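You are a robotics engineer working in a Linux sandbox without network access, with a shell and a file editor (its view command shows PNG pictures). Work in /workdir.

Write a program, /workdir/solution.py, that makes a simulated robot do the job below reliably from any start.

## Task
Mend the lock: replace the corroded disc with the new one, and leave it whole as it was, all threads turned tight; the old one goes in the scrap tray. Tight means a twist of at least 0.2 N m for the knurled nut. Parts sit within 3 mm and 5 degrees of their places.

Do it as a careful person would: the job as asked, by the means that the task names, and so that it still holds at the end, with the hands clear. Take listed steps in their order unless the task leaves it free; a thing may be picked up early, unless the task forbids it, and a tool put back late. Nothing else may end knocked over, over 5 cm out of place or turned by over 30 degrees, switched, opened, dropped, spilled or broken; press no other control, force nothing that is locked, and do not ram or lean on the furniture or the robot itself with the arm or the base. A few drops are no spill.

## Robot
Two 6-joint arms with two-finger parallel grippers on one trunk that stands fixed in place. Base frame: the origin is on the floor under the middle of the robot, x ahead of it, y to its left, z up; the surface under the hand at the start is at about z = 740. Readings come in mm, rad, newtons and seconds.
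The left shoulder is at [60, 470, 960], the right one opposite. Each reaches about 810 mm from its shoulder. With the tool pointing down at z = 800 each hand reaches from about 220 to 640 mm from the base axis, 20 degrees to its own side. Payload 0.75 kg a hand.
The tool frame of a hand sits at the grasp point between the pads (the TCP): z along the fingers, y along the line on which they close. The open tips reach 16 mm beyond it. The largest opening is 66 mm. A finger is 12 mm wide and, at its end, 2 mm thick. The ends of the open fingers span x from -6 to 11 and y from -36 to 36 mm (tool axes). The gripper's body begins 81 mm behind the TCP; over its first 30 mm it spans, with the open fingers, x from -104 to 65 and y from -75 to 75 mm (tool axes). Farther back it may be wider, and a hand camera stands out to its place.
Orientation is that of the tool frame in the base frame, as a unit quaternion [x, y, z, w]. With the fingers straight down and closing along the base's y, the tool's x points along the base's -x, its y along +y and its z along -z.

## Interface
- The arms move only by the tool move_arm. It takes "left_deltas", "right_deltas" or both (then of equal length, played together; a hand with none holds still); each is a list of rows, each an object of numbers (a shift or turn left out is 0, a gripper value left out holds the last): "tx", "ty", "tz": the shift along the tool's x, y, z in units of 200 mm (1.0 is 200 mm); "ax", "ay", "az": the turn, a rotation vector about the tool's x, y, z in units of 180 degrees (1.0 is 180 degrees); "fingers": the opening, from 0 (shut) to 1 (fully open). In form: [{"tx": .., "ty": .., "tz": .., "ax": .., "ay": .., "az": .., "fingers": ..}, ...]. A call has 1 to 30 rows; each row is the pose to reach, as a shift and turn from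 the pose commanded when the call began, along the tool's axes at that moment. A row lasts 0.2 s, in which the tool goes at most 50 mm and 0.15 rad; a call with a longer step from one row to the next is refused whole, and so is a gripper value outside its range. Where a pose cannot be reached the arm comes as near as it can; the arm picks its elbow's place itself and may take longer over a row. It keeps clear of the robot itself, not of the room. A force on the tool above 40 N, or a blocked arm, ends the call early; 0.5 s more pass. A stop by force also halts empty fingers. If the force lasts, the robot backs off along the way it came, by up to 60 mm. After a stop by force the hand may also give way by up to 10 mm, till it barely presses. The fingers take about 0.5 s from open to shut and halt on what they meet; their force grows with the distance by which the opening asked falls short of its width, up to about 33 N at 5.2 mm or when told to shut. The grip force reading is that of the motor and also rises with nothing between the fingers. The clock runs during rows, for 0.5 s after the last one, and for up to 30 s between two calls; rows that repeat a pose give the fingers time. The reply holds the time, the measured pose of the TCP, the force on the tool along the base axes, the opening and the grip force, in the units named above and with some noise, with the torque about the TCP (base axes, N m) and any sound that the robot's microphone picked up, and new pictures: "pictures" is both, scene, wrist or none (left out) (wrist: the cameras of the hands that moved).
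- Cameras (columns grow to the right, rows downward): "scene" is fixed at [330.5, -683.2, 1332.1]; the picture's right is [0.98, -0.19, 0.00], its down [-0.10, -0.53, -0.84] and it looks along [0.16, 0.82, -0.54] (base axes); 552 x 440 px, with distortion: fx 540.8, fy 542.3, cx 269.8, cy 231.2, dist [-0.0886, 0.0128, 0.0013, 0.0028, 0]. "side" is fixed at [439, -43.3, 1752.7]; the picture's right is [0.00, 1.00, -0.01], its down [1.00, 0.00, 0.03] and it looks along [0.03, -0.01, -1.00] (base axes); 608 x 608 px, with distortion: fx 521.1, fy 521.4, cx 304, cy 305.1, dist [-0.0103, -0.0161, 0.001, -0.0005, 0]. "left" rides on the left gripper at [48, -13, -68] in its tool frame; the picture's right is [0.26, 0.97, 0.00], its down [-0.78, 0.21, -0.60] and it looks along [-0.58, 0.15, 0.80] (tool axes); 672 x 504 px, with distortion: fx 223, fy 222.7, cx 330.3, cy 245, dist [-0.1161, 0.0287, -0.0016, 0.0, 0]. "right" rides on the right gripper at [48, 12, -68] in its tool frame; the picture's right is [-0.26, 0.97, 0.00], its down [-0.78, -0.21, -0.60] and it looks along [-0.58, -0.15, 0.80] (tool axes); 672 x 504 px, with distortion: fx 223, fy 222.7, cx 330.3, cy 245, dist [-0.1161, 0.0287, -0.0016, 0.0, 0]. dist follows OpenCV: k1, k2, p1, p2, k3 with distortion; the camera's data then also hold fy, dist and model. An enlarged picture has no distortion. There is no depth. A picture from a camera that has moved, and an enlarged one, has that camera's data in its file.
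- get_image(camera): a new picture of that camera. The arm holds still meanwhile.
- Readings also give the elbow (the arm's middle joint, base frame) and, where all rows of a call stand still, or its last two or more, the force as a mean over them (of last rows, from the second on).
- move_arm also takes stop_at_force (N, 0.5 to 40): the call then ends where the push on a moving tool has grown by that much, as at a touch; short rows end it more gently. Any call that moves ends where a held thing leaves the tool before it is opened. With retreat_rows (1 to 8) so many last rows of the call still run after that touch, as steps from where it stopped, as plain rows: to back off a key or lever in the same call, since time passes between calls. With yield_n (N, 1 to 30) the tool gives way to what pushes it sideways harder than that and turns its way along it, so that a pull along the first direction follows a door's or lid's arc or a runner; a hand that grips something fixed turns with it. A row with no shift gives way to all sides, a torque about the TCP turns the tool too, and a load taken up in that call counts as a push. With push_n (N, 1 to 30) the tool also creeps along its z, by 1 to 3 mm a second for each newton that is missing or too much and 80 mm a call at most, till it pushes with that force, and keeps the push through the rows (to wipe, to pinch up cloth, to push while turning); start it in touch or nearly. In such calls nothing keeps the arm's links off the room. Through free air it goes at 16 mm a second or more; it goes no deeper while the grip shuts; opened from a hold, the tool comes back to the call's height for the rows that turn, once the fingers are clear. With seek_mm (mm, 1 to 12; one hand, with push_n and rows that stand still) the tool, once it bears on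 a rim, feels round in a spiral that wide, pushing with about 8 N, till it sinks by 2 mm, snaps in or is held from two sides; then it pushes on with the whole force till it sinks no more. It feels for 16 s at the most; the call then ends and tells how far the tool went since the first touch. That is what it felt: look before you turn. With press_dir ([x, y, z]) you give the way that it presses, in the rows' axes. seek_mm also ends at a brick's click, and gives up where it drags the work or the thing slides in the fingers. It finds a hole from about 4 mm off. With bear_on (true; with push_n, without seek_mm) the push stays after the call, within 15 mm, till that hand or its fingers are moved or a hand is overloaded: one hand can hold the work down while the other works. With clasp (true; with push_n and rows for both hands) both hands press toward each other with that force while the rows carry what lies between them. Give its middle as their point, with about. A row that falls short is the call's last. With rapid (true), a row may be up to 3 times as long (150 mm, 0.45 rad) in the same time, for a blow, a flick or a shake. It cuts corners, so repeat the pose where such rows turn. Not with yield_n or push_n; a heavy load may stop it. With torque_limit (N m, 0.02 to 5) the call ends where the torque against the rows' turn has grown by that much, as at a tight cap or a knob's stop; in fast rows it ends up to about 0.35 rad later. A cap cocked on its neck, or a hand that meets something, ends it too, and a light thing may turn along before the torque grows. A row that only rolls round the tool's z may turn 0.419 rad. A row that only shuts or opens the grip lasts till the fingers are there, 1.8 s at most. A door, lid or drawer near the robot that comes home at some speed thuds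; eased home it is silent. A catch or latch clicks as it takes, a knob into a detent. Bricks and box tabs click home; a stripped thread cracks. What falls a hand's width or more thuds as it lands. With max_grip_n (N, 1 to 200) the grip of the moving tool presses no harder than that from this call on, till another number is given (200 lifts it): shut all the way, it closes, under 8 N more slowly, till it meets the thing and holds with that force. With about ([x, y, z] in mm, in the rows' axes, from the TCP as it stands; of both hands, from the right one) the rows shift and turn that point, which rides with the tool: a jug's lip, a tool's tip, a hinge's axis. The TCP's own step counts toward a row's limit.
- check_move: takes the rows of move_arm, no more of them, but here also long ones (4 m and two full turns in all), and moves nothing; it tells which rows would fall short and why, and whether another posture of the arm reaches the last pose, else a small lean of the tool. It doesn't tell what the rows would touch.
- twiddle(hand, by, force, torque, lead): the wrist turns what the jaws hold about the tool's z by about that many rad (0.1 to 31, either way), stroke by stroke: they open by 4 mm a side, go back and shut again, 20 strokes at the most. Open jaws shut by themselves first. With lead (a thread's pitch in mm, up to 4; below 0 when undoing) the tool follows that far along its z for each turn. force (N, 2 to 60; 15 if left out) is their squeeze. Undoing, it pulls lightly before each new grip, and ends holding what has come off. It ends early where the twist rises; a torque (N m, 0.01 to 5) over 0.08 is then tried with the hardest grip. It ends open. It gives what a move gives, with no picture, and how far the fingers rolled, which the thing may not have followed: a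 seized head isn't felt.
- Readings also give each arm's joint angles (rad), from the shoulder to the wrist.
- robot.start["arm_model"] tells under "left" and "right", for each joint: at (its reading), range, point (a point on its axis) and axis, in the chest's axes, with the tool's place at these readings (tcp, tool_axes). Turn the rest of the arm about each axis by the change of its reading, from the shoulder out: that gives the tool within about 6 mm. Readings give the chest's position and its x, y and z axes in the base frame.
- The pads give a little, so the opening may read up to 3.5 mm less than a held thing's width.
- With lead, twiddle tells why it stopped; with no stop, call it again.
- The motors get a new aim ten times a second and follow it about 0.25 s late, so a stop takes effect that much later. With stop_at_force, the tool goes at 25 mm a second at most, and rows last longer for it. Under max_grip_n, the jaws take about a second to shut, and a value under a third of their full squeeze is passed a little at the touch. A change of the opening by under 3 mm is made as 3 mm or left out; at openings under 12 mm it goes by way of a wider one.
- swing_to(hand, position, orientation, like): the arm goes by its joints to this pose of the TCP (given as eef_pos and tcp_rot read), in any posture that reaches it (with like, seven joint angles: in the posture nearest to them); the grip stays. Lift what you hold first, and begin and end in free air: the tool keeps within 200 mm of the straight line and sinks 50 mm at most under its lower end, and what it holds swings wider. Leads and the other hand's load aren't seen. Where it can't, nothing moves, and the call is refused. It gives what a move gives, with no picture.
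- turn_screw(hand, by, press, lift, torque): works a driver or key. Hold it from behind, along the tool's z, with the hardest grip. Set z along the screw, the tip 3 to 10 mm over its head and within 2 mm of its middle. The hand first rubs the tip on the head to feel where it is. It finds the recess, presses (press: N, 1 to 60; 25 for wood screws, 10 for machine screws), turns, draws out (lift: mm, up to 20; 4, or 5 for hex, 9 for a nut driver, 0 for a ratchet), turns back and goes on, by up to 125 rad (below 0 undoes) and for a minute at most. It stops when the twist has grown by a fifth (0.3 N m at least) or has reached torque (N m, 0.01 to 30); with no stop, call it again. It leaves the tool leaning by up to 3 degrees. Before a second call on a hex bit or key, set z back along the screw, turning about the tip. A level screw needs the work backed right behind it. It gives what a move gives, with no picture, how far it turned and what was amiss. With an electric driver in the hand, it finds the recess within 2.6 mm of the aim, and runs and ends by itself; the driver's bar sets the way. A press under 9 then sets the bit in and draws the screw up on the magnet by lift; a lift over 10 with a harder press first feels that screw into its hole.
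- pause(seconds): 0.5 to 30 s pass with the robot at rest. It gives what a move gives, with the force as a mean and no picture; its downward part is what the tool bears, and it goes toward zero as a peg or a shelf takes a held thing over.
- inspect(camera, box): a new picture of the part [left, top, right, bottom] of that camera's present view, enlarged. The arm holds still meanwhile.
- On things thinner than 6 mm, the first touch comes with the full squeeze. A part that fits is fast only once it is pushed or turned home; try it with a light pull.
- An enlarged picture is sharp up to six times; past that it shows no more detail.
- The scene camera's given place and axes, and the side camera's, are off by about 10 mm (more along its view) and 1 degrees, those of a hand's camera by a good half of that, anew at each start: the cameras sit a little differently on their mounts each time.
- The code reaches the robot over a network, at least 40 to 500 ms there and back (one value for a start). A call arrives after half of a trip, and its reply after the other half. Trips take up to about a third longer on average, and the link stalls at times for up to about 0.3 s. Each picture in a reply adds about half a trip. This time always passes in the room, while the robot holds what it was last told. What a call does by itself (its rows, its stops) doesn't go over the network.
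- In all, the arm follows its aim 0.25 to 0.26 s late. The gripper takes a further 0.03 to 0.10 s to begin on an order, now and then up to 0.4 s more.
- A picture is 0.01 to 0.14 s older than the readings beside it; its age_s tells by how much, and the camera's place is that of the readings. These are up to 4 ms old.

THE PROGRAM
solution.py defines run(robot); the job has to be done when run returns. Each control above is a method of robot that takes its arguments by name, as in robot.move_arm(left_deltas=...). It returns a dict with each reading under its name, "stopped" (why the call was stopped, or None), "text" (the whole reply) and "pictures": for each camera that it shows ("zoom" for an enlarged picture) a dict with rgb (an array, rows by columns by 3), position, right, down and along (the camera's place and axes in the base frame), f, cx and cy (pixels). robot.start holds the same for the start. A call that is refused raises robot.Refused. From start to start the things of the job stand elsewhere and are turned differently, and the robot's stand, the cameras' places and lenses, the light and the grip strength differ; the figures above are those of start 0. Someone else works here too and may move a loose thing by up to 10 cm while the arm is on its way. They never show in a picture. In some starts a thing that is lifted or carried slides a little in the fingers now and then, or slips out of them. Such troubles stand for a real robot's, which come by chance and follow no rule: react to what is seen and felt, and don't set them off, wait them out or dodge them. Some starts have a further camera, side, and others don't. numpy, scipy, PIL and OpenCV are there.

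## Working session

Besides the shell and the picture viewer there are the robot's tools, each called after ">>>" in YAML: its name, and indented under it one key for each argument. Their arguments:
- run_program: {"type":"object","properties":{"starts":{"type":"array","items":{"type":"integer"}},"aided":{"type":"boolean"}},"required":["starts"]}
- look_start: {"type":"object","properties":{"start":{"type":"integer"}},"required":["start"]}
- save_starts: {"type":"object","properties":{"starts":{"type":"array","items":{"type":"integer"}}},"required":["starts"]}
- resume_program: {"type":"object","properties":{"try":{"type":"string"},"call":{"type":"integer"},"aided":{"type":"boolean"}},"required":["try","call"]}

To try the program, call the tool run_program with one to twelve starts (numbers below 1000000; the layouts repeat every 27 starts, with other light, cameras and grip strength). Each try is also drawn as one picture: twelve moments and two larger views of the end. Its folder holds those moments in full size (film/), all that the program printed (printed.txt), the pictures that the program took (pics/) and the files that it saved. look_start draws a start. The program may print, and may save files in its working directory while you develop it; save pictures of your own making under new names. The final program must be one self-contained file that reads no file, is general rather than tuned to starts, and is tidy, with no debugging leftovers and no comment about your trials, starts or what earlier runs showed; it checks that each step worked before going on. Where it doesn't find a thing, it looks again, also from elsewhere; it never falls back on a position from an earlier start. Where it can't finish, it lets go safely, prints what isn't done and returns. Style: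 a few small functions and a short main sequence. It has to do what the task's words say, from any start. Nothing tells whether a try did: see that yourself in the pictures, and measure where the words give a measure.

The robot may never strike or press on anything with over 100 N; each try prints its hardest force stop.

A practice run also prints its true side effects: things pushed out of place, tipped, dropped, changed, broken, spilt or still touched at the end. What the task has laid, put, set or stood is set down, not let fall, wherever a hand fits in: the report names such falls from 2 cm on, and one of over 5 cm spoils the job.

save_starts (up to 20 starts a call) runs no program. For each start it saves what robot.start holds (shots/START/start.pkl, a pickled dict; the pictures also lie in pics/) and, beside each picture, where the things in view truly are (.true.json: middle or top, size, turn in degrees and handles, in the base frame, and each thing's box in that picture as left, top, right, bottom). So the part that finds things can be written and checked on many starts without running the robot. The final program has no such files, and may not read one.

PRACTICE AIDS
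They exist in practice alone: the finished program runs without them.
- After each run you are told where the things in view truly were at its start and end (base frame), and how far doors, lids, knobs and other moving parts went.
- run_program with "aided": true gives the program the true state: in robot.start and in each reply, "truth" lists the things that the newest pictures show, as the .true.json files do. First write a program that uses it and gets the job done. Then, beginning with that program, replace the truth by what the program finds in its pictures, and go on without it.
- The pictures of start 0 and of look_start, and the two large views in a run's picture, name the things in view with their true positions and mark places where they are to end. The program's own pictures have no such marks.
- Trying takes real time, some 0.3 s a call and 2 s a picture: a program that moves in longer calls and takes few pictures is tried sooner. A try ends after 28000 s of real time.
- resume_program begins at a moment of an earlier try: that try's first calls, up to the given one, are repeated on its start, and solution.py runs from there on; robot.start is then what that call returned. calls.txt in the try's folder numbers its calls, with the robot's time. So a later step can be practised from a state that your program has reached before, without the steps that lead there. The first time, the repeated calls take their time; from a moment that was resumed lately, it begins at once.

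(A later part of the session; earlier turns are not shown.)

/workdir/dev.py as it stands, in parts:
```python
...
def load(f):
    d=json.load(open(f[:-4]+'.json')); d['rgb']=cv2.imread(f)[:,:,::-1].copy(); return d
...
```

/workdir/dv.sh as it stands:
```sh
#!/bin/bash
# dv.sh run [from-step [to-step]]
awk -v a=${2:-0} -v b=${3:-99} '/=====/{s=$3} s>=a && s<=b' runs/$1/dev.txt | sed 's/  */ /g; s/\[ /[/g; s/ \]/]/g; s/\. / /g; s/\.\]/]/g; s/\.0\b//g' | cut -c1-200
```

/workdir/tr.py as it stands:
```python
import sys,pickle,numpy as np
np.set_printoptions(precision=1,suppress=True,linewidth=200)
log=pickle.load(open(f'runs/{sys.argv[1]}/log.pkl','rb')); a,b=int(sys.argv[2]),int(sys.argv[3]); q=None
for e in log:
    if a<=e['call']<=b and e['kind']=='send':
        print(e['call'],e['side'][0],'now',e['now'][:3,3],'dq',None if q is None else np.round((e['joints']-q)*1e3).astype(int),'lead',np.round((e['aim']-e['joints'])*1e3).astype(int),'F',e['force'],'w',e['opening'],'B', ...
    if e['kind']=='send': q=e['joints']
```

View /workdir/v/a.png

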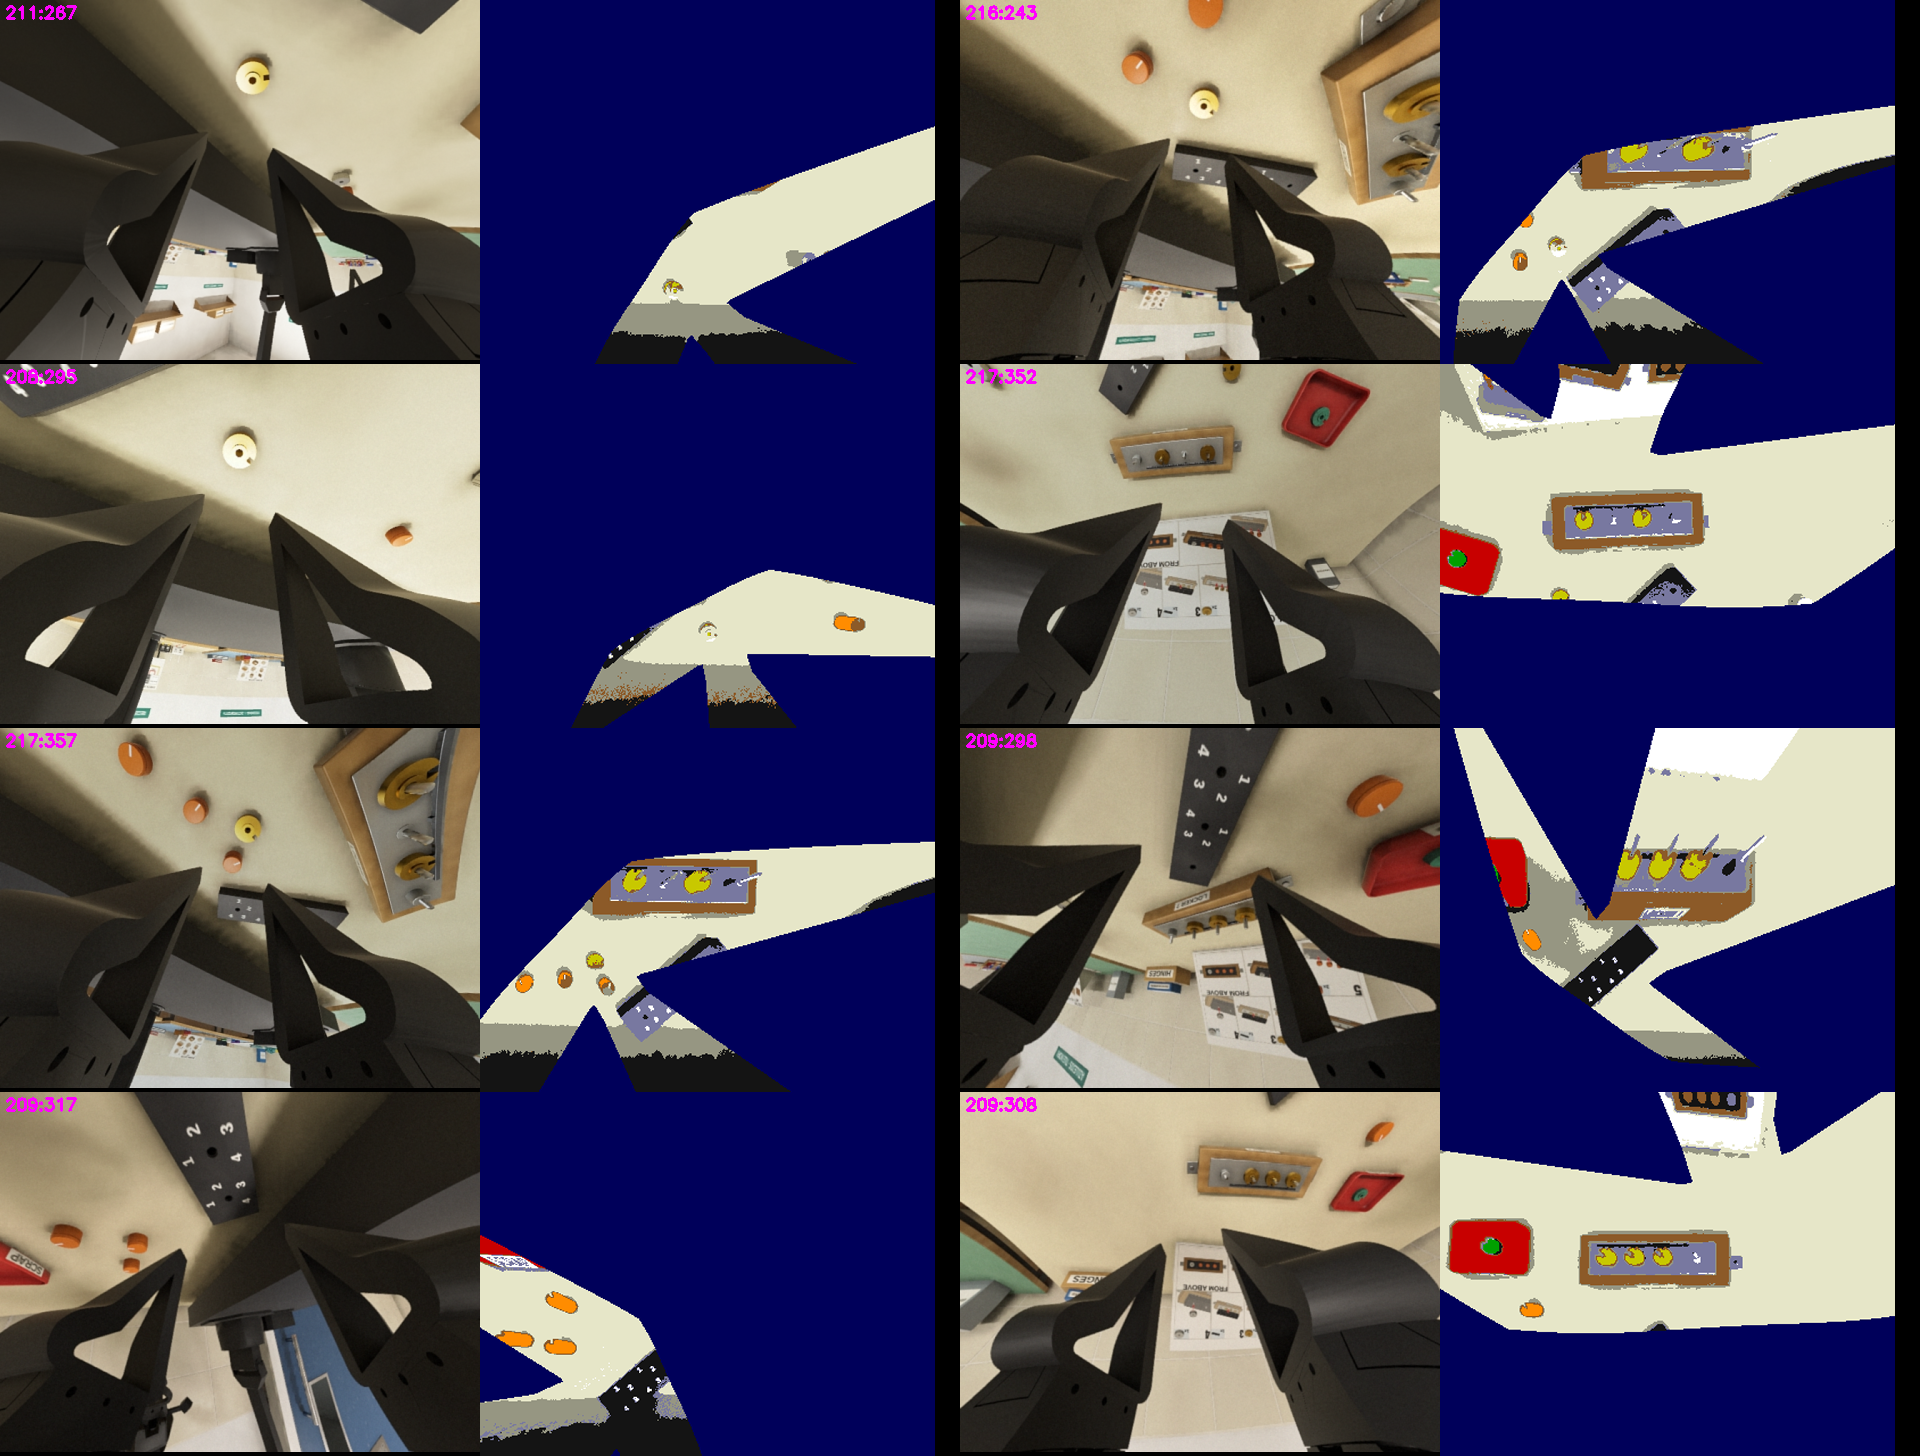

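```bash
cd /workdir; python3 - <<'EOF'
import pickle,numpy as np,glob,re
np.set_printoptions(precision=1,suppress=True,linewidth=200)
for r in sorted(glob.glob('runs/028_*')):
    log=pickle.load(open(r+'/log.pkl','rb')); T=open(r+'/dev.txt').read()
    side={e['call']:e['side'] for e in log}
    for s in ('left','right'):
        E=[e for e in log if e['side']==s]
        B=np.median([e['lead'] for e in E[len(E)//3:]],0)
        L=[np.array(m[2].split(),float) for m in re.finditer(r'\[(\d+)\] (?:landed|hover) \[([^\]]*)\]',T) if side.get(int(m[1]))==s]
        L=np.array(L).reshape(-1,3); d=np.linalg.norm(L[:,:2],axis=1)
        print(r[-3:],s[0],np.round(B.T[[0,1,2,4]]*1e3).astype(int).tolist(),len(L),'lat',np.percentile(d,[50,90,100]) if len(L) else '','z',np.percentile(L[:,2],[0,50,100]) if len(L) else '')
EOF
```

```text
208 l [[-3, 3], [-26, -6], [-12, 1], [-5, 3]] 4 lat [1.6 2.  2.1] z [-1.8 -0.7  0.5]
208 r [[-16, -7], [-5, 35], [-54, -3], [-13, -11]] 5 lat [7.3 8.8 9.1] z [-1.3  0.5  9.2]
209 l [[-2, 3], [-32, -5], [-14, 2], [-6, 4]] 7 lat [1.4 1.9 1.9] z [-2.3 -0.3  0.7]
209 r [[-3, 1], [-41, -7], [-12, 6], [-7, 4]] 2 lat [1.3 1.3 1.3] z [-0.8 -0.5 -0.1]
210 l [[-2, 2], [-35, -7], [-19, -4], [-2, 4]] 13 lat [1.4 1.9 4. ] z [-3.6 -0.3  2.1]
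210 r [[-3, 3], [-33, -11], [-11, 1], [-5, 5]] 5 lat [1.1 1.6 2. ] z [-2.9 -1.3 -0.6]
211 l [[-2, 3], [-35, -2], [-17, 2], [0, 3]] 4 lat [0.3 1.  1.3] z [-1.3 -0.6 -0.1]
211 r [[-3, 2], [-37, -10], [-12, 5], [-7, 1]] 2 lat [0.9 1.1 1.2] z [-3.2 -1.9 -0.5]
212 l [[-4, 2], [-38, -3], [-29, -4], [1, 15]] 31 lat [1.3 2.1 4.5] z [-3.2 -0.1  2.7]
212 r [[-3, 2], [-46, -5], [-13, 4], [-8, 3]] 0 lat  z 
213 l [[-2, 3], [-36, -1], [-20, -4], [-3, 5]] 21 lat [1.5 2.7 3.5] z [-2.9 -1.4  0.5]
213 r [[-2, 2], [-36, -6], [-11, 2], [-6, 1]] 5 lat [1.  1.5 1.7] z [-2.1 -0.7  0.7]
214 l [[-2, 3], [-43, -10], [-9, 6], [-8, 4]] 44 lat [1.3 2.5 3.5] z [-3.9  0.5  4.7]
214 r [[-2, 2], [-38, -5], [-15, 1], [-3, 3]] 5 lat [0.7 1.  1.1] z [-2.4 -1.6  0.2]
215 l [[-2, 3], [-42, -4], [-15, 1], [-7, 3]] 3 lat [0.8 1.4 1.6] z [-0.7 -0.5  0.2]
215 r [[-2, 2], [-41, -7], [-16, 0], [-5, 3]] 1 lat [0.9 0.9 0.9] z [-0.8 -0.8 -0.8]
216 l [[-3, 3], [-35, -2], [-18, 2], [-1, 4]] 5 lat [0.8 1.4 1.8] z [-1.6 -0.6  0.8]
216 r [[-2, 3], [-42, -8], [-13, 3], [-8, 1]] 1 lat [1. 1. 1.] z [0.1 0.1 0.1]
217 l [[-3, 2], [-36, 34], [-8, 12], [-18, 0]] 10 lat [ 1.8 15.1 15.6] z [-1.   0.4  7.6]
217 r [[-2, 3], [-36, -4], [-18, 1], [-6, 5]] 3 lat [2.3 2.5 2.6] z [-1.  -0.3  0.3]
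218 l [[-4, 2], [-32, -6], [-20, 2], [-6, 5]] 4 lat [0.9 1.5 1.7] z [-2.2 -0.5  0. ]
218 r [[-2, 2], [-43, -8], [-14, 2], [-6, 2]] 1 lat [0.8 0.8 0.8] z [0.4 0.4 0.4]
219 l [[-2, 3], [-29, -3], [-14, -3], [-5, 3]] 25 lat [1.3 2.2 2.9] z [-4.1 -0.8  1.6]
219 r [[-3, 2], [-47, -15], [-14, -1], [-4, 4]] 7 lat [1.  2.7 3. ] z [-1.9 -0.8  0.3]
```

```bash
cd /workdir; ./dv.sh 028_start210 11 11 | grep -v "sight\|load" | awk 'NR<12 || (NR%3==0) || !/stroke|tighten/' | head -70
```

```text
[368] ===== 11 screw the nut tight t None real 727
[372] pick out nut 0.64 [314 -240] was [312.7 -239.4]
[374] examine nut 0.07 1 [4.2 8.9 6] [0.1 -0 -0] at [318.2 -231.1 745.3] 0.8 T[353 -211 747] z740 y81 t0
[377] pick out nut 0.13 [356 -214] was [314 -240]
[379] pick out nut 0.62 [360 -218] was [314 -240]
[381] pick out nut 0.63 [356 -210] was [360 -218]
[383] examine nut 0.91 1 [-2.2 2.9 0] [0.6 1.1 -0] at [353.8 -207.1 739.3] 0.8 T[353 -211 747] z740 y81 t0
[385] landed [-0.1 0.6 -0.8]
[395] off seat [-2.8 -1.9 24.3] [-0.5 0.5 -0.1] [-0.1 0.3 -1.4] T[463 -53 820] z813 y81 t1
[396] hover [0.1 -0.2 -2.9] [-0.1 -0.5 1]
[400] off seat [0.6 -0.3 6.9] [0.4 1.3 -0.2] [0.6 0.4 7.5] T[467 -51 803] z796 y73 t0
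[404] stroke 5.6 [3.1 -0.7 -0.1] [1.5 -0.4 -0.1] 25.7 0.06 T[467 -51 803] z796 y-41 t0
[416] stroke 4.5 [0.2 -0 -1.2] [4.5 -1.1 2.7] 25.7 0.06 T[467 -51 802] z794 y-86 t0
[428] stroke 3.3 [0.2 -0.1 2.1] [5 -1.3 3.9] 25.4 0.07 T[467 -51 800] z793 y-131 t0
[440] stroke 2.2 [0.9 -0.2 1] [5 -1.2 3.2] 25.4 0.06 T[467 -51 799] z792 y-176 t0
[452] stroke 1 [0.2 -0 0.4] [5 -1.2 2.7] 25.7 0.05 T[467 -51 798] z791 y139 t0
[464] stroke 0 [-0.4 0.1 -1.5] [4.8 -1.2 2.1] 25.7 0.02 T[467 -52 797] z790 y94 t0
[476] stroke 0 [0.1 -0 -1.4] [3.3 -0.6 -0.2] 27.4 0.16 T[467 -52 797] z790 y67 t0
[482] off seat [0.4 -2.3 1.1] [0.5 1.3 -0.1] [4.3 4.9 -1.8] T[467 -52 797] z790 y67 t0
[490] stroke 0.3 [0.6 -0.6 -1.4] [0.4 -0.7 -1.4] 27.4 0.15 T[467 -51 797] z790 y66 t0
[504] off seat [0.5 -2.1 1] [0.4 1.3 -0] [2.2 -0.7 -0.2] T[467 -52 797] z790 y41 t0
[516] stroke 0 [-2.3 0.8 -1.2] [-1.5 0.4 -1] 26.1 0.08 T[467 -52 797] z790 y41 t0
[526] off seat [0.5 -2.2 1.1] [0.4 1.3 -0] [8.4 6.1 0.1] T[467 -52 797] z790 y41 t0
[530] stroke 0.7 [-1 -0 0.2] [-0.5 -0 0.1] 26.1 0.08 T[467 -52 797] z790 y41 t0
[542] stroke 0 [0 -0.5 -0.1] [-1.5 0.2 -0.4] 26.1 0.06 T[467 -52 797] z790 y41 t0
[548] off seat [0.3 -2.3 1.1] [0.3 1.4 -0.1] [6.7 5.2 1.9] T[467 -52 797] z790 y41 t0
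[548] TROUBLE the nut does not run down tight
[556] examine nut 0.79 1 [0.1 -0 -0.8] [0.3 -1.1 0] at [468.5 -46.7 789.7] 0.4 T[467 -52 797] z790 y41 t0
[559] landed [1.9 0.5 -0.6]
[564] !! right t 1156.2 [455.5 -62.7 791.3] F [-7.2 -6.3 11.3] w 0 stopped in row 12 (right hand): the force on the tool passed its limit at 52 N (the readings are from after the stop); the commanded 
[564] TROUBLE the right arm was stopped: stopped in row 12 (right hand): the force on the tool passed its limit at 52 N (the readings are from after the stop); the commanded pose is now the measured o
[567] grasp nut left inf -177 0.1
[567] TROUBLE no hand gets at the nut
[569] grasp nut left inf -177 0.1
[569] TROUBLE no hand gets at the nut
[571] grasp nut left inf -177 0.1
[571] TROUBLE no hand gets at the nut
[573] grasp nut left inf -177 0.1
[573] TROUBLE no hand gets at the nut
[578] END real 1274
```

```bash
cd /workdir; python3 tr.py 028_start208 0 260 | grep " r " | awk 'NR<16 || NR>60' | cut -c1-150 | awk 'NR<16 || NR%4==0 || NR>60' | head -60; head -c 1500 runs/028_start208/printed.txt; ls runs/028_start208 | grep -v jpg
```

```text
3 r now [ 293.2 -388.3  883.1] dq [-3  3 -3  1  3 -3] lead [ -2 -28   8   0  -9   2] F [3.2 2.1 0.2] w 65.9 B [[-2, 2], [-48, -8], [-13, 4], [-3, 3], 
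11 r now [ 430.2 -131.7 1029.9] dq [  448   589 -1272   -93   519   152] lead [  6  -2 -23  -5   9   2] F [-6.4 -5.  -4. ] w 65.9 B [[-2, 2], [-48, -8
14 r now [ 328.5 -211.6 1034.8] dq [ -14 -337  445   89   57  -15] lead [ -2 -28  -4   3   7   0] F [3.6 4.  2.2] w 65.9 B [[-2, 3], [-47, -5], [-16, 
16 r now [ 293.4 -388.   885.5] dq [-390 -285  846  -50 -611  -82] lead [ -4 -21   3  -4  -1   1] F [4.  0.9 0.1] w 65.9 B [[-2, 3], [-41, -2], [-17, 
63 r now [466.5   7.8 828.8] dq [  563  1031 -1331   -58   -97  -337] lead [  2  -6 -19   2   4  -2] F [-5.7 -7.2  0. ] w 39.9 B [[-3, 3], [-35, 1], [
65 r now [467.    7.3 809.4] dq [  6   2  65 -22 -83  12] lead [  4 -52   6  -6 -12   7] F [ 6.  7. -2.] w 39.9 B [[-3, 3], [-36, -3], [-17, 1], [-3, 
68 r now [468.    7.3 791.5] dq [  4  20  29 -25 -67  22] lead [ 2 -6 -1  5 -6 -6] F [1.1 0.8 3.5] w 39.9 B [[-3, 3], [-42, -3], [-17, 3], [-3, 3], [-
70 r now [467.9   7.8 813.6] dq [  1 -30 -20  -1  50 -15] lead [  3 -52 -11   0  -3   0] F [ 1.9  2.3 -2.7] w 39.9 B [[-3, 3], [-42, -4], [-17, 2], [-
71 r now [468.6   8.9 793.3] dq [  0  30  17  -6 -56  14] lead [ 2 -9  5  2 -8  1] F [2.2 1.1 2.4] w 39.9 B [[-3, 3], [-42, -4], [-17, 2], [-3, 3], [-
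73 r now [467.7   9.7 792.3] dq [ 2 -1  5 -1 -7  3] lead [-1 -7  0  3 -2 -2] F [0.2 0.7 6.7] w 23.9 B [[-3, 3], [-42, -7], [-17, 3], [-3, 3], [-7, 5]]
74 r now [466.5   9.  819.8] dq [  1 -42 -19   4  68  -6] lead [ -2 -48 -20   5   6  -7] F [-1.2 -1.5 -2.6] w 23.7 B [[-3, 3], [-42, -7], [-17, 3], [-
75 r now [466.1   7.7 829.7] dq [  0 -15  -8   0  28  -1] lead [ -2 -47 -23   6   9  -7] F [-1.  -2.4 -3.3] w 23.7 B [[-3, 3], [-42, -7], [-17, 3], [-
77 r now [ 313.3 -238.4  838. ] dq [-120 -824 1350  -45 -551  -31] lead [  0 -30  -2  -8   5  10] F [ 2.9  3.5 -0.5] w 23.7 B [[-3, 3], [-42, -7], [-1
80 r now [ 311.7 -239.   763.1] dq [ -11  264   29 -536 -264  535] lead [    2    52    -9 -1849    24  1843] F [-0.9  0.7  0.4] w 23.7 B [[-2, 3], [-
81 r now [ 308.9 -239.5  758.6] dq [  1  13   4 -41 -12  36] lead [    1    50   -14 -2046    27  2045] F [0.  0.4 0.2] w 23.7 B [[-2, 3], [-33, 2], [
133 r now [468.  -44.8 790.4] dq [  2   8 -16  -1  -5   6] lead [-11  42 -62  18  20 -21] F [ 2.8  2.9 -0.5] w 25.0 B [[-6, -4], [-27, 52], [-65, -6],
137 r now [469.7 -45.7 791.3] dq [  3   0  -1   1 -18   3] lead [ -8  43 -71  18  28 -19] F [3.  3.7 0.2] w 25.0 B [[-6, -4], [-27, 48], [-67, -6], [-
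141 r now [470.5 -46.2 795.7] dq [ 2  5 -9 -1 -4  8] lead [ -6  40 -62  16  12 -17] F [-1.8 -3.4  0.4] w 25.0 B [[-6, -4], [-27, 46], [-68, -6], [-3, 
145 r now [471.8 -46.8 797.5] dq [ 0 -1  0 -1 -8  2] lead [ -5  42 -65  19  14 -21] F [-2.5 -3.4  0.1] w 25.2 B [[-6, -4], [-27, 44], [-67, -6], [-3, 
149 r now [471.2 -46.3 798.8] dq [  1   6 -11  -1  -1   5] lead [ -6  46 -74  20  20 -19] F [-2.1 -2.9  0.8] w 25.0 B [[-6, -4], [-27, 48], [-71, -6],
153 r now [471.4 -46.5 797.9] dq [  0   5 -10   1  -1   1] lead [ -5  45 -73  19  19 -20] F [-2.8 -3.5 -0.1] w 25.0 B [[-6, -4], [-27, 49], [-74, -6],
157 r now [471.3 -46.3 799.3] dq [ 0  2 -4  0 -2  2] lead [ -7  44 -69  22  12 -19] F [-2.3 -4.7  0. ] w 25.2 B [[-6, -4], [-27, 48], [-74, -6], [-3, 
161 r now [471.4 -46.2 800. ] dq [ 0  3 -6  0 -2  0] lead [ -6  46 -74  18  17 -15] F [-2.8 -3.7 -0.1] w 25.2 B [[-6, -4], [-27, 49], [-76, -6], [-3, 
165 r now [471.3 -46.5 800.1] dq [ 2  2 -3 -5  2  7] lead [ -6  42 -67  20   8 -17] F [-3.2 -5.1  0.6] w 25.2 B [[-6, -4], [-27, 46], [-74, -6], [-3, 
169 r now [471.1 -43.7 801.2] dq [  5   8 -15   3   8   2] lead [ -9  36 -53  19   2 -25] F [-4.3 -5.7 -0.3] w 26.5 B [[-6, -4], [-27, 45], [-72, -5],
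176 r now [ 369.  -229.   847.1] dq [-116 -581 1112  -41 -507  -35] lead [-24  16 -18  39 -31 -56] F [ 3.9  3.8 -1.9] w 25.2 B [[-6, -4], [-27, 45], [
182 r now [ 385.4 -219.7  750.3] dq [  0  10  -1 -10 -10  10] lead [-13  49 -41  49 -18 -54] F [-0.8 -0.1  2.2] w 25.2 B [[-7, -4], [-21, 48], [-70, -
183 r now [ 385.7 -219.7  747.8] dq [  0   7   1 -10  -9  12] lead [-13  50 -42  52 -17 -59] F [-2.5 -2.   5.2] w 25.2 B [[-7, -4], [-21, 48], [-70, -
184 r now [ 385.7 -220.1  747.6] dq [ -4   0  -1  19   1 -25] lead [ -9  50 -41  33 -18 -34] F [-2.3 -1.2  2. ] w 42.0 B [[-7, -4], [-21, 48], [-70, -
185 r now [ 399.3 -212.5  800.7] dq [   5 -119  -36   14  112  -13] lead [-12  16 -38  41 -20 -48] F [-0.3 -1.1 -3.2] w 42.0 B [[-7, -4], [-21, 48], [
186 r now [ 394.5 -222.4  792.1] dq [  1   8  25 -53  -2  57] lead [ -9  55 -30  40 -24 -42] F [1.  1.7 2. ] w 42.0 B [[-7, -4], [-21, 48], [-70, -8],
187 r now [ 406.4 -215.3  859.2] dq [   7 -134  -69   33  157  -39] lead [-14  12 -30  34 -25 -40] F [-1.  -1.  -3.9] w 42.0 B [[-7, -4], [-21, 51], [
188 r now [ 286.6 -391.   895.2] dq [-325 -514  418  214  323  173] lead [-19  39  -8  15 -35 -28] F [3.7 2.3 0. ] w 42.0 B [[-7, -4], [-21, 51], [-70
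242 r now [ 616.2 -214.5  832.6] dq [  156  1000 -1307  -137   -27  -221] lead [  1  58 -83  21  19 -16] F [-8.  -3.9 -0.2] w 38.0 B [[-9, -5], [-15, 
244 r now [ 623.6 -211.4  769.7] dq [  -2  110   12   -9 -140   12] lead [  0  57 -81  23  14 -16] F [-3.  -1.4  0.6] w 38.0 B [[-9, -4], [-15, 56], [
246 r now [ 627.1 -211.7  851.3] dq [   2 -120  -47   -7  141   -7] lead [ -6  13 -76  22  10 -15] F [-0.9 -0.5 -2.4] w 38.0 B [[-9, -4], [-14, 56], [
247 r now [ 619.6 -213.2  833.7] dq [ -21   28   -7   86   27 -275] lead [ -5  57 -79  20  15 -15] F [-8.2 -4.  -0.2] w 38.0 B [[-9, -4], [-14, 56], [
249 r now [ 608.  -220.4  754. ] dq [  -2   89  102   -6 -158    4] lead [  2  64 -78  24  16 -16] F [1.6 0.4 1.5] w 38.0 B [[-8, -4], [-14, 57], [-76
251 r now [ 625.6 -212.3  749.9] dq [ -2  38 -48   6 -54  -8] lead [  2  70 -86  18  24  -8] F [-2.2 -1.6  5.6] w 38.0 B [[-8, -3], [-14, 60], [-76, -
252 r now [ 626.1 -212.1  749.8] dq [ 0  1 -1 -1 -2  3] lead [  2  74 -85  19  21 -11] F [-3.3 -1.3  8.1] w 38.0 B [[-8, -3], [-14, 65], [-79, -16], [
253 r now [ 627.  -211.7  749.5] dq [ 0  1  0 -1 -5  0] lead [  2  78 -85  19  21 -10] F [-9.4 -4.8 10.2] w 38.0 B [[-8, -3], [-14, 65], [-79, -16], [
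254 r now [ 627.8 -210.6  750.1] dq [ 1  0  0  1 -6  0] lead [  1  78 -84  18  26 -10] F [-2.4 -0.8  9.8] w 0.0 B [[-8, -3], [-14, 65], [-79, -16], [-
255 r now [ 626.8 -209.4  749.1] dq [ 2  1  0  3  0 -2] lead [ -1  77 -85  15  26  -9] F [-7.6 -2.3  8.8] w 37.8 B [[-8, -3], [-14, 65], [-79, -16], [
256 r now [ 632.  -209.9  853. ] dq [   1 -158  -49  -16  174    5] lead [ -4  14 -76  23  15 -15] F [-2.1 -0.9 -3.6] w 38.0 B [[-8, -3], [-14, 65], [
257 r now [ 619.5 -213.6  829. ] dq [-1 36 -6 15 49 -7] lead [ -1  57 -82  19  20 -11] F [-7.3 -4.1  0.8] w 38.0 B [[-8, -3], [-14, 65], [-79, -16], [
259 r now [ 645.5 -225.3  836.3] dq [ -49  -39   86   57 -190  -75] lead [ -6  16 -66  25  11 -20] F [ 8.9  4.3 -0.4] w 38.0 B [[-8, -2], [-14, 61], [
Gave up: the new disc can't be taken. Not done: put on the new disc; put on the cover; screw the nut tight; press on knob 1; press on knob 2; press on knob 3.
calls.txt
dev.txt
film
film.png
log.pkl
pics
printed.txt
solution.py
start.pkl
states.pkl
```

```bash
cd /workdir; python3 tr.py 028_start210 557 566 | cut -c1-125; ./dv.sh 028_start215 5 5 | tail -22 | cut -c1-170;  python3 tr.py 028_start215 166 180 | cut -c1-125
```

```text
557 r now [469.4 -45.7 798.1] dq [ -1  25  27   0 -61   2] lead [ -3 -10   1  -2   0   3] F [1.7 1.2 2.8] w 42.2 B [[-3, 3], 
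559 r now [470.2 -46.2 795.1] dq [-1  4  1  1 -4 -2] lead [ -2 -11   2  -3  -2   4] F [1.3 1.6 2.3] w 42.2 B [[-3, 3], [-40, 
560 r now [469.8 -46.  794.8] dq [ 1  0  1  0 -1  4] lead [ -3 -11   1  -2  -1   0] F [-3.8 -1.8  4.1] w 26.7 B [[-3, 3], [-4
561 r now [469.7 -46.1 793.9] dq [ 0  2 -1  1  1  1] lead [ -2 -13   2  -3  -2  -1] F [-1.2 -1.6  0.5] w 41.6 B [[-3, 3], [-4
562 r now [467.6 -46.1 794.8] dq [  68  107 -208 -203  240 1317] lead [  2 -14  -4  -6  -1   1] F [-6.1 -6.5  0.6] w 41.6 B [
563 r now [468.2 -44.9 794.8] dq [ 2  3 -4 -5 -2 10] lead [  0 -17   0  -1   0  -8] F [-3.  -4.1  0.4] w 25.7 B [[-3, 3], [-4
564 r now [455.5 -62.7 791.3] dq [  -73  -121   236   213  -162 -1380] lead [  -59   123  -279   187   198 -1264] F [-7.2 -6.
565 r now [458.6 -59.7 791.8] dq [ -1  -1   2   0 -23   1] lead [ 1  1 -2  0 23 -1] F [ 2.   2.4 -0.1] w 38.0 B [[-3, 3], [-4
566 r now [462.9 -57.6 864.3] dq [  -1 -101  -57   -4  118    1] lead [  2 -17 -26   6  35  -7] F [-0.3  0.4 -2.2] w 38.0 B [
[161] stroke 6 [0.6 0.2 -0.5] [-1.5 0.7 -1.1] 25.1 -0.07 T[467 -52 803] z796 y-82 t0
[165] stroke 6 [-0.5 0.2 1.4] [-1.7 0.8 -0.4] 25.1 -0.04 T[467 -51 803] z796 y49 t1
[170] sight r 0 0.94 [1.1 -0.2 -0] [-0 0 0.5]
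[171] load nut 0.91 1 [-1.5 0 0.4] [0.7 0.6 -0] w 25.1
[171] off seat [1 0 6.4] [0.8 0.6 0.4] [2.7 3.8 0.2] T[467 -51 803] z796 y72 t0
[172] trial lift [-1.2 -0.8 5.3] [-0.7 -0.9 -4]
[173] !! right t 357.9 [468 -51.7 835] F [2 4 0.9] w 0 stopped in row 10 (right hand): the held thing left the tool; the commanded pose is now the measured one []
[173] TROUBLE the right arm was stopped: stopped in row 10 (right hand): the held thing left the tool; the commanded pose is now the measured one
[178] sight r 12 0.57 [0.8 0.2 -0.9] [-0 -0.3 0.2]
[180] sight r 0 0.55 [0 -0 0.7] [-0.1 0.3 -0.1]
[181] examine nut 0.21 1 [1.9 -5.2 -6.4] [0.1 0.2 0] at [468.8 -56.9 787.7] 0.6 T[461 -61 803] z785 y140 t90
[181] grasp nut left inf -179 0.1
[181] TROUBLE no hand gets at the nut
[183] grasp nut left inf -179 0.1
[183] TROUBLE no hand gets at the nut
[185] grasp nut left inf -179 0.1
[185] TROUBLE no hand gets at the nut
[187] grasp nut left inf -179 0.1
[187] TROUBLE no hand gets at the nut
[189] grasp nut left inf -179 0.1
[189] TROUBLE no hand gets at the nut
[194] END real 420
166 r now [465.1 -50.8 800.2] dq [ 0  1 -1  0  0  0] lead [ -4   6 -36   3  20  -9] F [4.1 2.8 1.1] w 42.2 B [[-2, 2], [-41, 
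167 r now [467.3 -52.6 801.1] dq [  92  -99  190 -306 -207 1877] lead [  3  -2 -23  -3   9   7] F [-4.8 -5.1  0.8] w 42.2 B [
168 r now [467.3 -51.4 800.9] dq [  2   6 -12   0   8   3] lead [  2  -8 -11  -2   0   4] F [-0.4 -0.6  1.5] w 25.1 B [[-2, 2
169 r now [466.6 -50.7 800.6] dq [ -34  -21   41  118  -50 -583] lead [ -3 -39  -1   1  -4  -1] F [2.7 3.8 0.2] w 25.1 B [[-2
172 r now [467.9 -51.5 805.9] dq [ -1   0 -21   0  31   2] lead [ -2 -52 -15   1   2  -2] F [-0.7 -0.9 -4. ] w 25.1 B [[-2, 2
173 r now [468.  -51.7 835. ] dq [ -1 -34 -37   2  75  -3] lead [ -1 -47 -17  -2   6   2] F [2.  4.  0.9] w 0.0 B [[-2, 2], [
174 r now [468.  -51.8 834.9] dq [ 0  0  1  0 -1  0] lead [ 0  0 -1  0  1  0] F [-1.3 -0.7  0. ] w 38.0 B [[-2, 2], [-41, -4]
175 r now [469.4 -49.9 865.9] dq [  1 -36 -37  -1  56   3] lead [ -1 -26 -11   0   1  -2] F [-1.1 -1.2 -2.2] w 38.0 B [[-2, 2
176 r now [469.5 -50.  866.3] dq [ 0  0 -2 -2  2  1] lead [ -1 -23  -8   2  -2  -1] F [-2.  -2.8 -1.1] w 38.0 B [[-2, 2], [-4
177 r now [466.6 -52.1 832.3] dq [  4  23  73  -9 -91  13] lead [ 0 -5 -6  2 -1  3] F [1.3 1.6 2.1] w 42.2 B [[-2, 2], [-41, 
179 r now [466.3 -50.9 818.3] dq [  0  15  17   9 -33   1] lead [-2 -3 -6  4  0  3] F [2.  1.2 2.3] w 42.2 B [[-2, 2], [-41, 
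```

```bash
cd /workdir; ./dv.sh 028_start212 11 11 | grep -v "sight\|load" | awk '(NR%4==0) || !/stroke|tighten/' | head -64 | cut -c1-150;  ./dv.sh 028_start213 11 11 | grep -v "sight\|load" | awk '(NR%4==0) || !/stroke|tighten/' | head -40 | cut -c1-150
```

```text
[328] ===== 11 screw the nut tight t None real 606
[331] pick out nut 0.66 [374 216] was [373 214.7]
[333] examine nut 0.9 1 [-1.7 1.9 0.4] [-0.2 0.2 -0] at [372.3 217.9 741.7] 20.5 T[377 217 747] z740 y124 t0
[335] landed [1.6 0.5 0]
[345] off seat [-0.2 1.7 23.5] [0.7 0.5 -0.1] [1.6 -2.7 -0.2] T[466 0 820] z813 y107 t1
[346] hover [-0.7 1.5 -1.9] [0.8 -0.7 1.6]
[349] off seat [-0.2 1.4 10.1] [0.3 0.3 0.3] [-0.7 1.6 5.4] T[467 0 807] z800 y108 t1
[353] off seat [1.4 -0.8 23.8] [0 -0 0] [3.6 -5.1 -0.9] T[468 -2 821] z813 y107 t1
[354] hover [0 -0.4 -3.2] [0.6 -0.8 1.5]
[359] off seat [0.3 -0.2 5.9] [0.4 1 0.1] [-0.5 2 12.7] T[467 -1 803] z796 y107 t0
[367] stroke 5.2 [0.1 -2.2 2] [0.4 -2.2 2.6] 25.8 0.04 T[467 -1 802] z795 y-135 t0
[383] stroke 3.8 [-0.1 -0.4 0.4] [0.3 -3.3 2.5] 25.7 0.08 T[467 -1 801] z794 y44 t0
[399] stroke 2.4 [-0.3 -0.5 0.2] [0.1 -4 2.7] 25.7 0.08 T[467 -1 799] z792 y-134 t0
[415] stroke 1 [-0.2 0 -0] [-0 -4.3 3.7] 27.2 0.05 T[467 -2 798] z791 y75 t0
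[431] stroke 0 [-0.2 -0.4 -1.6] [-0 -4.2 1.3] 27.4 0.2 T[467 -2 797] z790 y104 t0
[437] off seat [0.4 0.5 -0.2] [0.3 1.1 -0.6] [5.9 -6.5 0.4] T[467 -2 797] z790 y104 t0
[443] tighten 0.02 3 26.4
[447] tighten 0.11 -2 25.5
[451] tighten -0.28 23 25.2
[455] tighten -0.16 25 25.3
[459] tighten -0.07 16 25.7
[463] tighten -0.11 18 25.7
[467] tighten -0.02 17 25.8
[471] tighten -0.12 16 26
[475] tighten -0.11 17 25.8
[490] off seat [0.3 0.5 -0] [0.2 1.1 0] [3.4 -6.9 1] T[467 -2 797] z790 y107 t0
[497] tighten -0.05 21 26.5
[501] tighten 0.08 13 25.8
[505] tighten -0.16 26 25.3
[509] tighten -0.15 17 25.7
[513] tighten -0.09 18 25.8
[517] tighten -0.05 15 25.8
[521] tighten -0.11 23 25.8
[525] tighten -0.14 24 26.2
[529] tighten -0.06 19 26.2
[537] !! left t 918.9 [465.9 0.1 794.8] F [1.2 0.3 0.3] w 27 stopped in row 11 (left hand): the held thing left the tool; the commanded pose is now th
[537] TROUBLE the left arm was stopped: stopped in row 11 (left hand): the held thing left the tool; the commanded pose is now the measured one
[545] examine nut 0.87 1 [0.2 0.3 0.3] [0.9 -0.7 -0] at [465.7 -1.5 791.6] -15.8 T[467 -2 797] z790 y105 t0
[550] landed [-0.2 -0.2 0.2]
[563] stroke 1 [-0.5 -0.6 -1.6] [-4 -1.7 -4.8] 26.9 -0.08 T[467 -2 798] z791 y94 t0
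[579] stroke 2.2 [-0.4 -0 -0.4] [-4.1 -1.9 -4.6] 26.5 -0.07 T[467 -2 799] z792 y-164 t0
[595] stroke 3.5 [-1.3 -0.2 -0.3] [-3.6 -1.9 -4.5] 26.5 -0.07 T[467 -2 800] z793 y-72 t0
[611] stroke 4.8 [-0.2 -0 0.5] [-3.7 -1.9 -4.2] 24.8 -0.1 T[467 -2 802] z795 y32 t0
[627] stroke 6 [-1.2 -0.5 1.2] [-4 -2 -4.3] 24.8 -0.03 T[467 -2 803] z796 y121 t0
[637] off seat [0.6 -0.3 6.1] [1 1.3 0.4] [4.9 -3.9 -1.1] T[467 -2 803] z796 y-95 t1
[638] trial lift [-1.4 0.3 5.3] [0.3 0.6 -4]
[640] park nut 2 (array([372 , 216 , 741.3]), np.float64(0))
[649] set down nut [1.6 -0 -3.9] [-4.9 3.2 10.1]
[655] pick out nut 0.64 [374 210] was [373.6 216]
[657] examine nut 0.91 1 [1.2 1.1 -2] [1.4 0.4 -0] at [375.2 211.1 739.3] 0.4 T[373 205 747] z740 y-97 t0
[659] landed [1.1 -1.3 -0.3]
[669] off seat [-0.1 1.5 24.3] [0.8 0.4 -0.2] [1.6 -2.1 0.7] T[466 0 821] z814 y-95 t1
[670] hover [-0 0.7 -0.9] [-0.1 -0.5 0.8]
[675] off seat [0.8 -0.1 5.9] [0.4 0.8 0.2] [-0.3 2.3 5.2] T[467 -1 803] z796 y-94 t0
[679] stroke 5.5 [1.1 -2.8 4.3] [0.6 -1.4 2.2] 25.8 0.07 T[467 -1 803] z796 y135 t0
[695] stroke 4.1 [0.7 0.7 -0.7] [1 -2.5 4.7] 25.7 0.08 T[467 -2 801] z794 y-46 t0
[711] stroke 2.7 [-0.4 -0.9 2.3] [1 -3.1 4.9] 25.3 0.07 T[467 -2 800] z793 y134 t0
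[727] stroke 1.3 [0.6 0.3 1.4] [1.1 -3.1 4.3] 25.5 0.05 T[467 -2 798] z791 y-46 t0
[743] stroke 0 [0.3 0.5 -1.3] [1.2 -2.8 2.5] 25.8 0.04 T[467 -2 797] z790 y-94 t0
[753] off seat [-0.3 0.5 0.2] [0.2 0.9 -0.9] [4.4 -5.2 -2.1] T[467 -2 797] z790 y-95 t0
[758] tighten -0.13 29 25.3
[762] tighten -0.14 16 25.2
[766] tighten -0.1 19 25.3
[770] tighten -0.09 18 25.5
[426] ===== 11 screw the nut tight t None real 826
[430] pick out nut 0.59 [310 -242] was [310.3 -241.6]
[432] examine nut 0.93 1 [0.5 0.5 0.6] [-0.2 0.4 -0] at [310.5 -241.5 742] 0.5 T[310 -239 747] z740 y69 t0
[434] landed [-0.4 1.1 -0.4]
[444] off seat [-0.5 0.4 25.1] [-0.3 0.7 -0.1] [0.6 0.9 1] T[465 -51 822] z814 y68 t1
[445] hover [-0.2 -0.2 -2.1] [0.3 -0.2 2.3]
[449] off seat [0.6 -0.7 6.6] [-0.5 1.1 -0] [0.4 0.2 7.6] T[467 -51 803] z796 y62 t0
[453] stroke 5.6 [0.4 -0.4 -1.6] [0.2 -0.2 -0.8] 27.5 0.03 T[467 -52 803] z796 y-77 t0
[469] stroke 4.1 [0.2 0.1 -1.2] [1.1 -0.8 -2.8] 25.7 0.07 T[467 -52 801] z794 y83 t0
[485] stroke 2.6 [-0.6 0.3 -0.2] [0.8 -0.6 -2.3] 25.7 0.04 T[467 -52 800] z792 y-96 t0
[501] stroke 1 [-0.1 -0.1 -1.3] [1.2 -1 -2] 25.9 0.03 T[467 -52 798] z791 y84 t0
[517] stroke 0 [-4.4 2.4 -2.3] [-1.5 0.6 -2.3] 27.5 0.16 T[467 -52 797] z790 y18 t0
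[527] off seat [-0.8 0.6 1.2] [-0.6 1.3 -0.9] [6 5.8 1.1] T[467 -52 797] z790 y-3 t0
[535] stroke 0.4 [-0.8 0.5 -1.1] [-1.3 0.9 -1.3] 25.7 0.14 T[467 -51 797] z790 y-4 t0
[549] off seat [-1 0.3 1.5] [-0.7 1.3 -0.2] [6.1 5.7 -0.7] T[467 -52 797] z790 y-6 t0
[553] stroke 1.1 [0.9 -0.9 -1.5] [0.5 -0.5 -0.8] 25.7 0.09 T[467 -52 797] z790 y-6 t0
[569] stroke 0 [0 -0 -0.6] [0.9 -0.7 -2.3] 26.3 0.03 T[467 -52 797] z790 y-9 t0
[575] off seat [-0.9 0.5 1.6] [-1.2 1.3 -0.1] [6.6 6.6 0.3] T[467 -52 797] z790 y-9 t0
[587] stroke 0.4 [0.2 -0.9 -0.9] [-4.9 3.3 -2.8] 25.7 0.1 T[467 -52 797] z790 y-5 t0
[601] off seat [-0.8 0.5 1.5] [-1.2 1.2 -0.1] [7.1 7.5 -3.8] T[467 -52 797] z790 y28 t0
[601] TROUBLE the nut does not run down tight
[609] examine nut 0.82 1 [-0.3 0 -1.3] [0.1 1.3 0] at [467.6 -54.3 791.6] 0.5 T[467 -51 797] z790 y29 t0
[611] landed [-0.2 0 0.7]
[620] !! right t 1271.6 [477.8 -71.5 795.7] F [-1.7 -1.3 0] w 0 stopped in row 18 (right hand): the held thing left the tool; the commanded pose is no
[620] TROUBLE the right arm was stopped: stopped in row 18 (right hand): the held thing left the tool; the commanded pose is now the measured one
[623] grasp nut left inf -111 0.1
[623] TROUBLE no hand gets at the nut
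[625] grasp nut left inf -111 0.1
[625] TROUBLE no hand gets at the nut
[627] grasp nut left inf -111 0.1
[627] TROUBLE no hand gets at the nut
[629] grasp nut left inf -111 0.1
[629] TROUBLE no hand gets at the nut
[634] END real 1410
```

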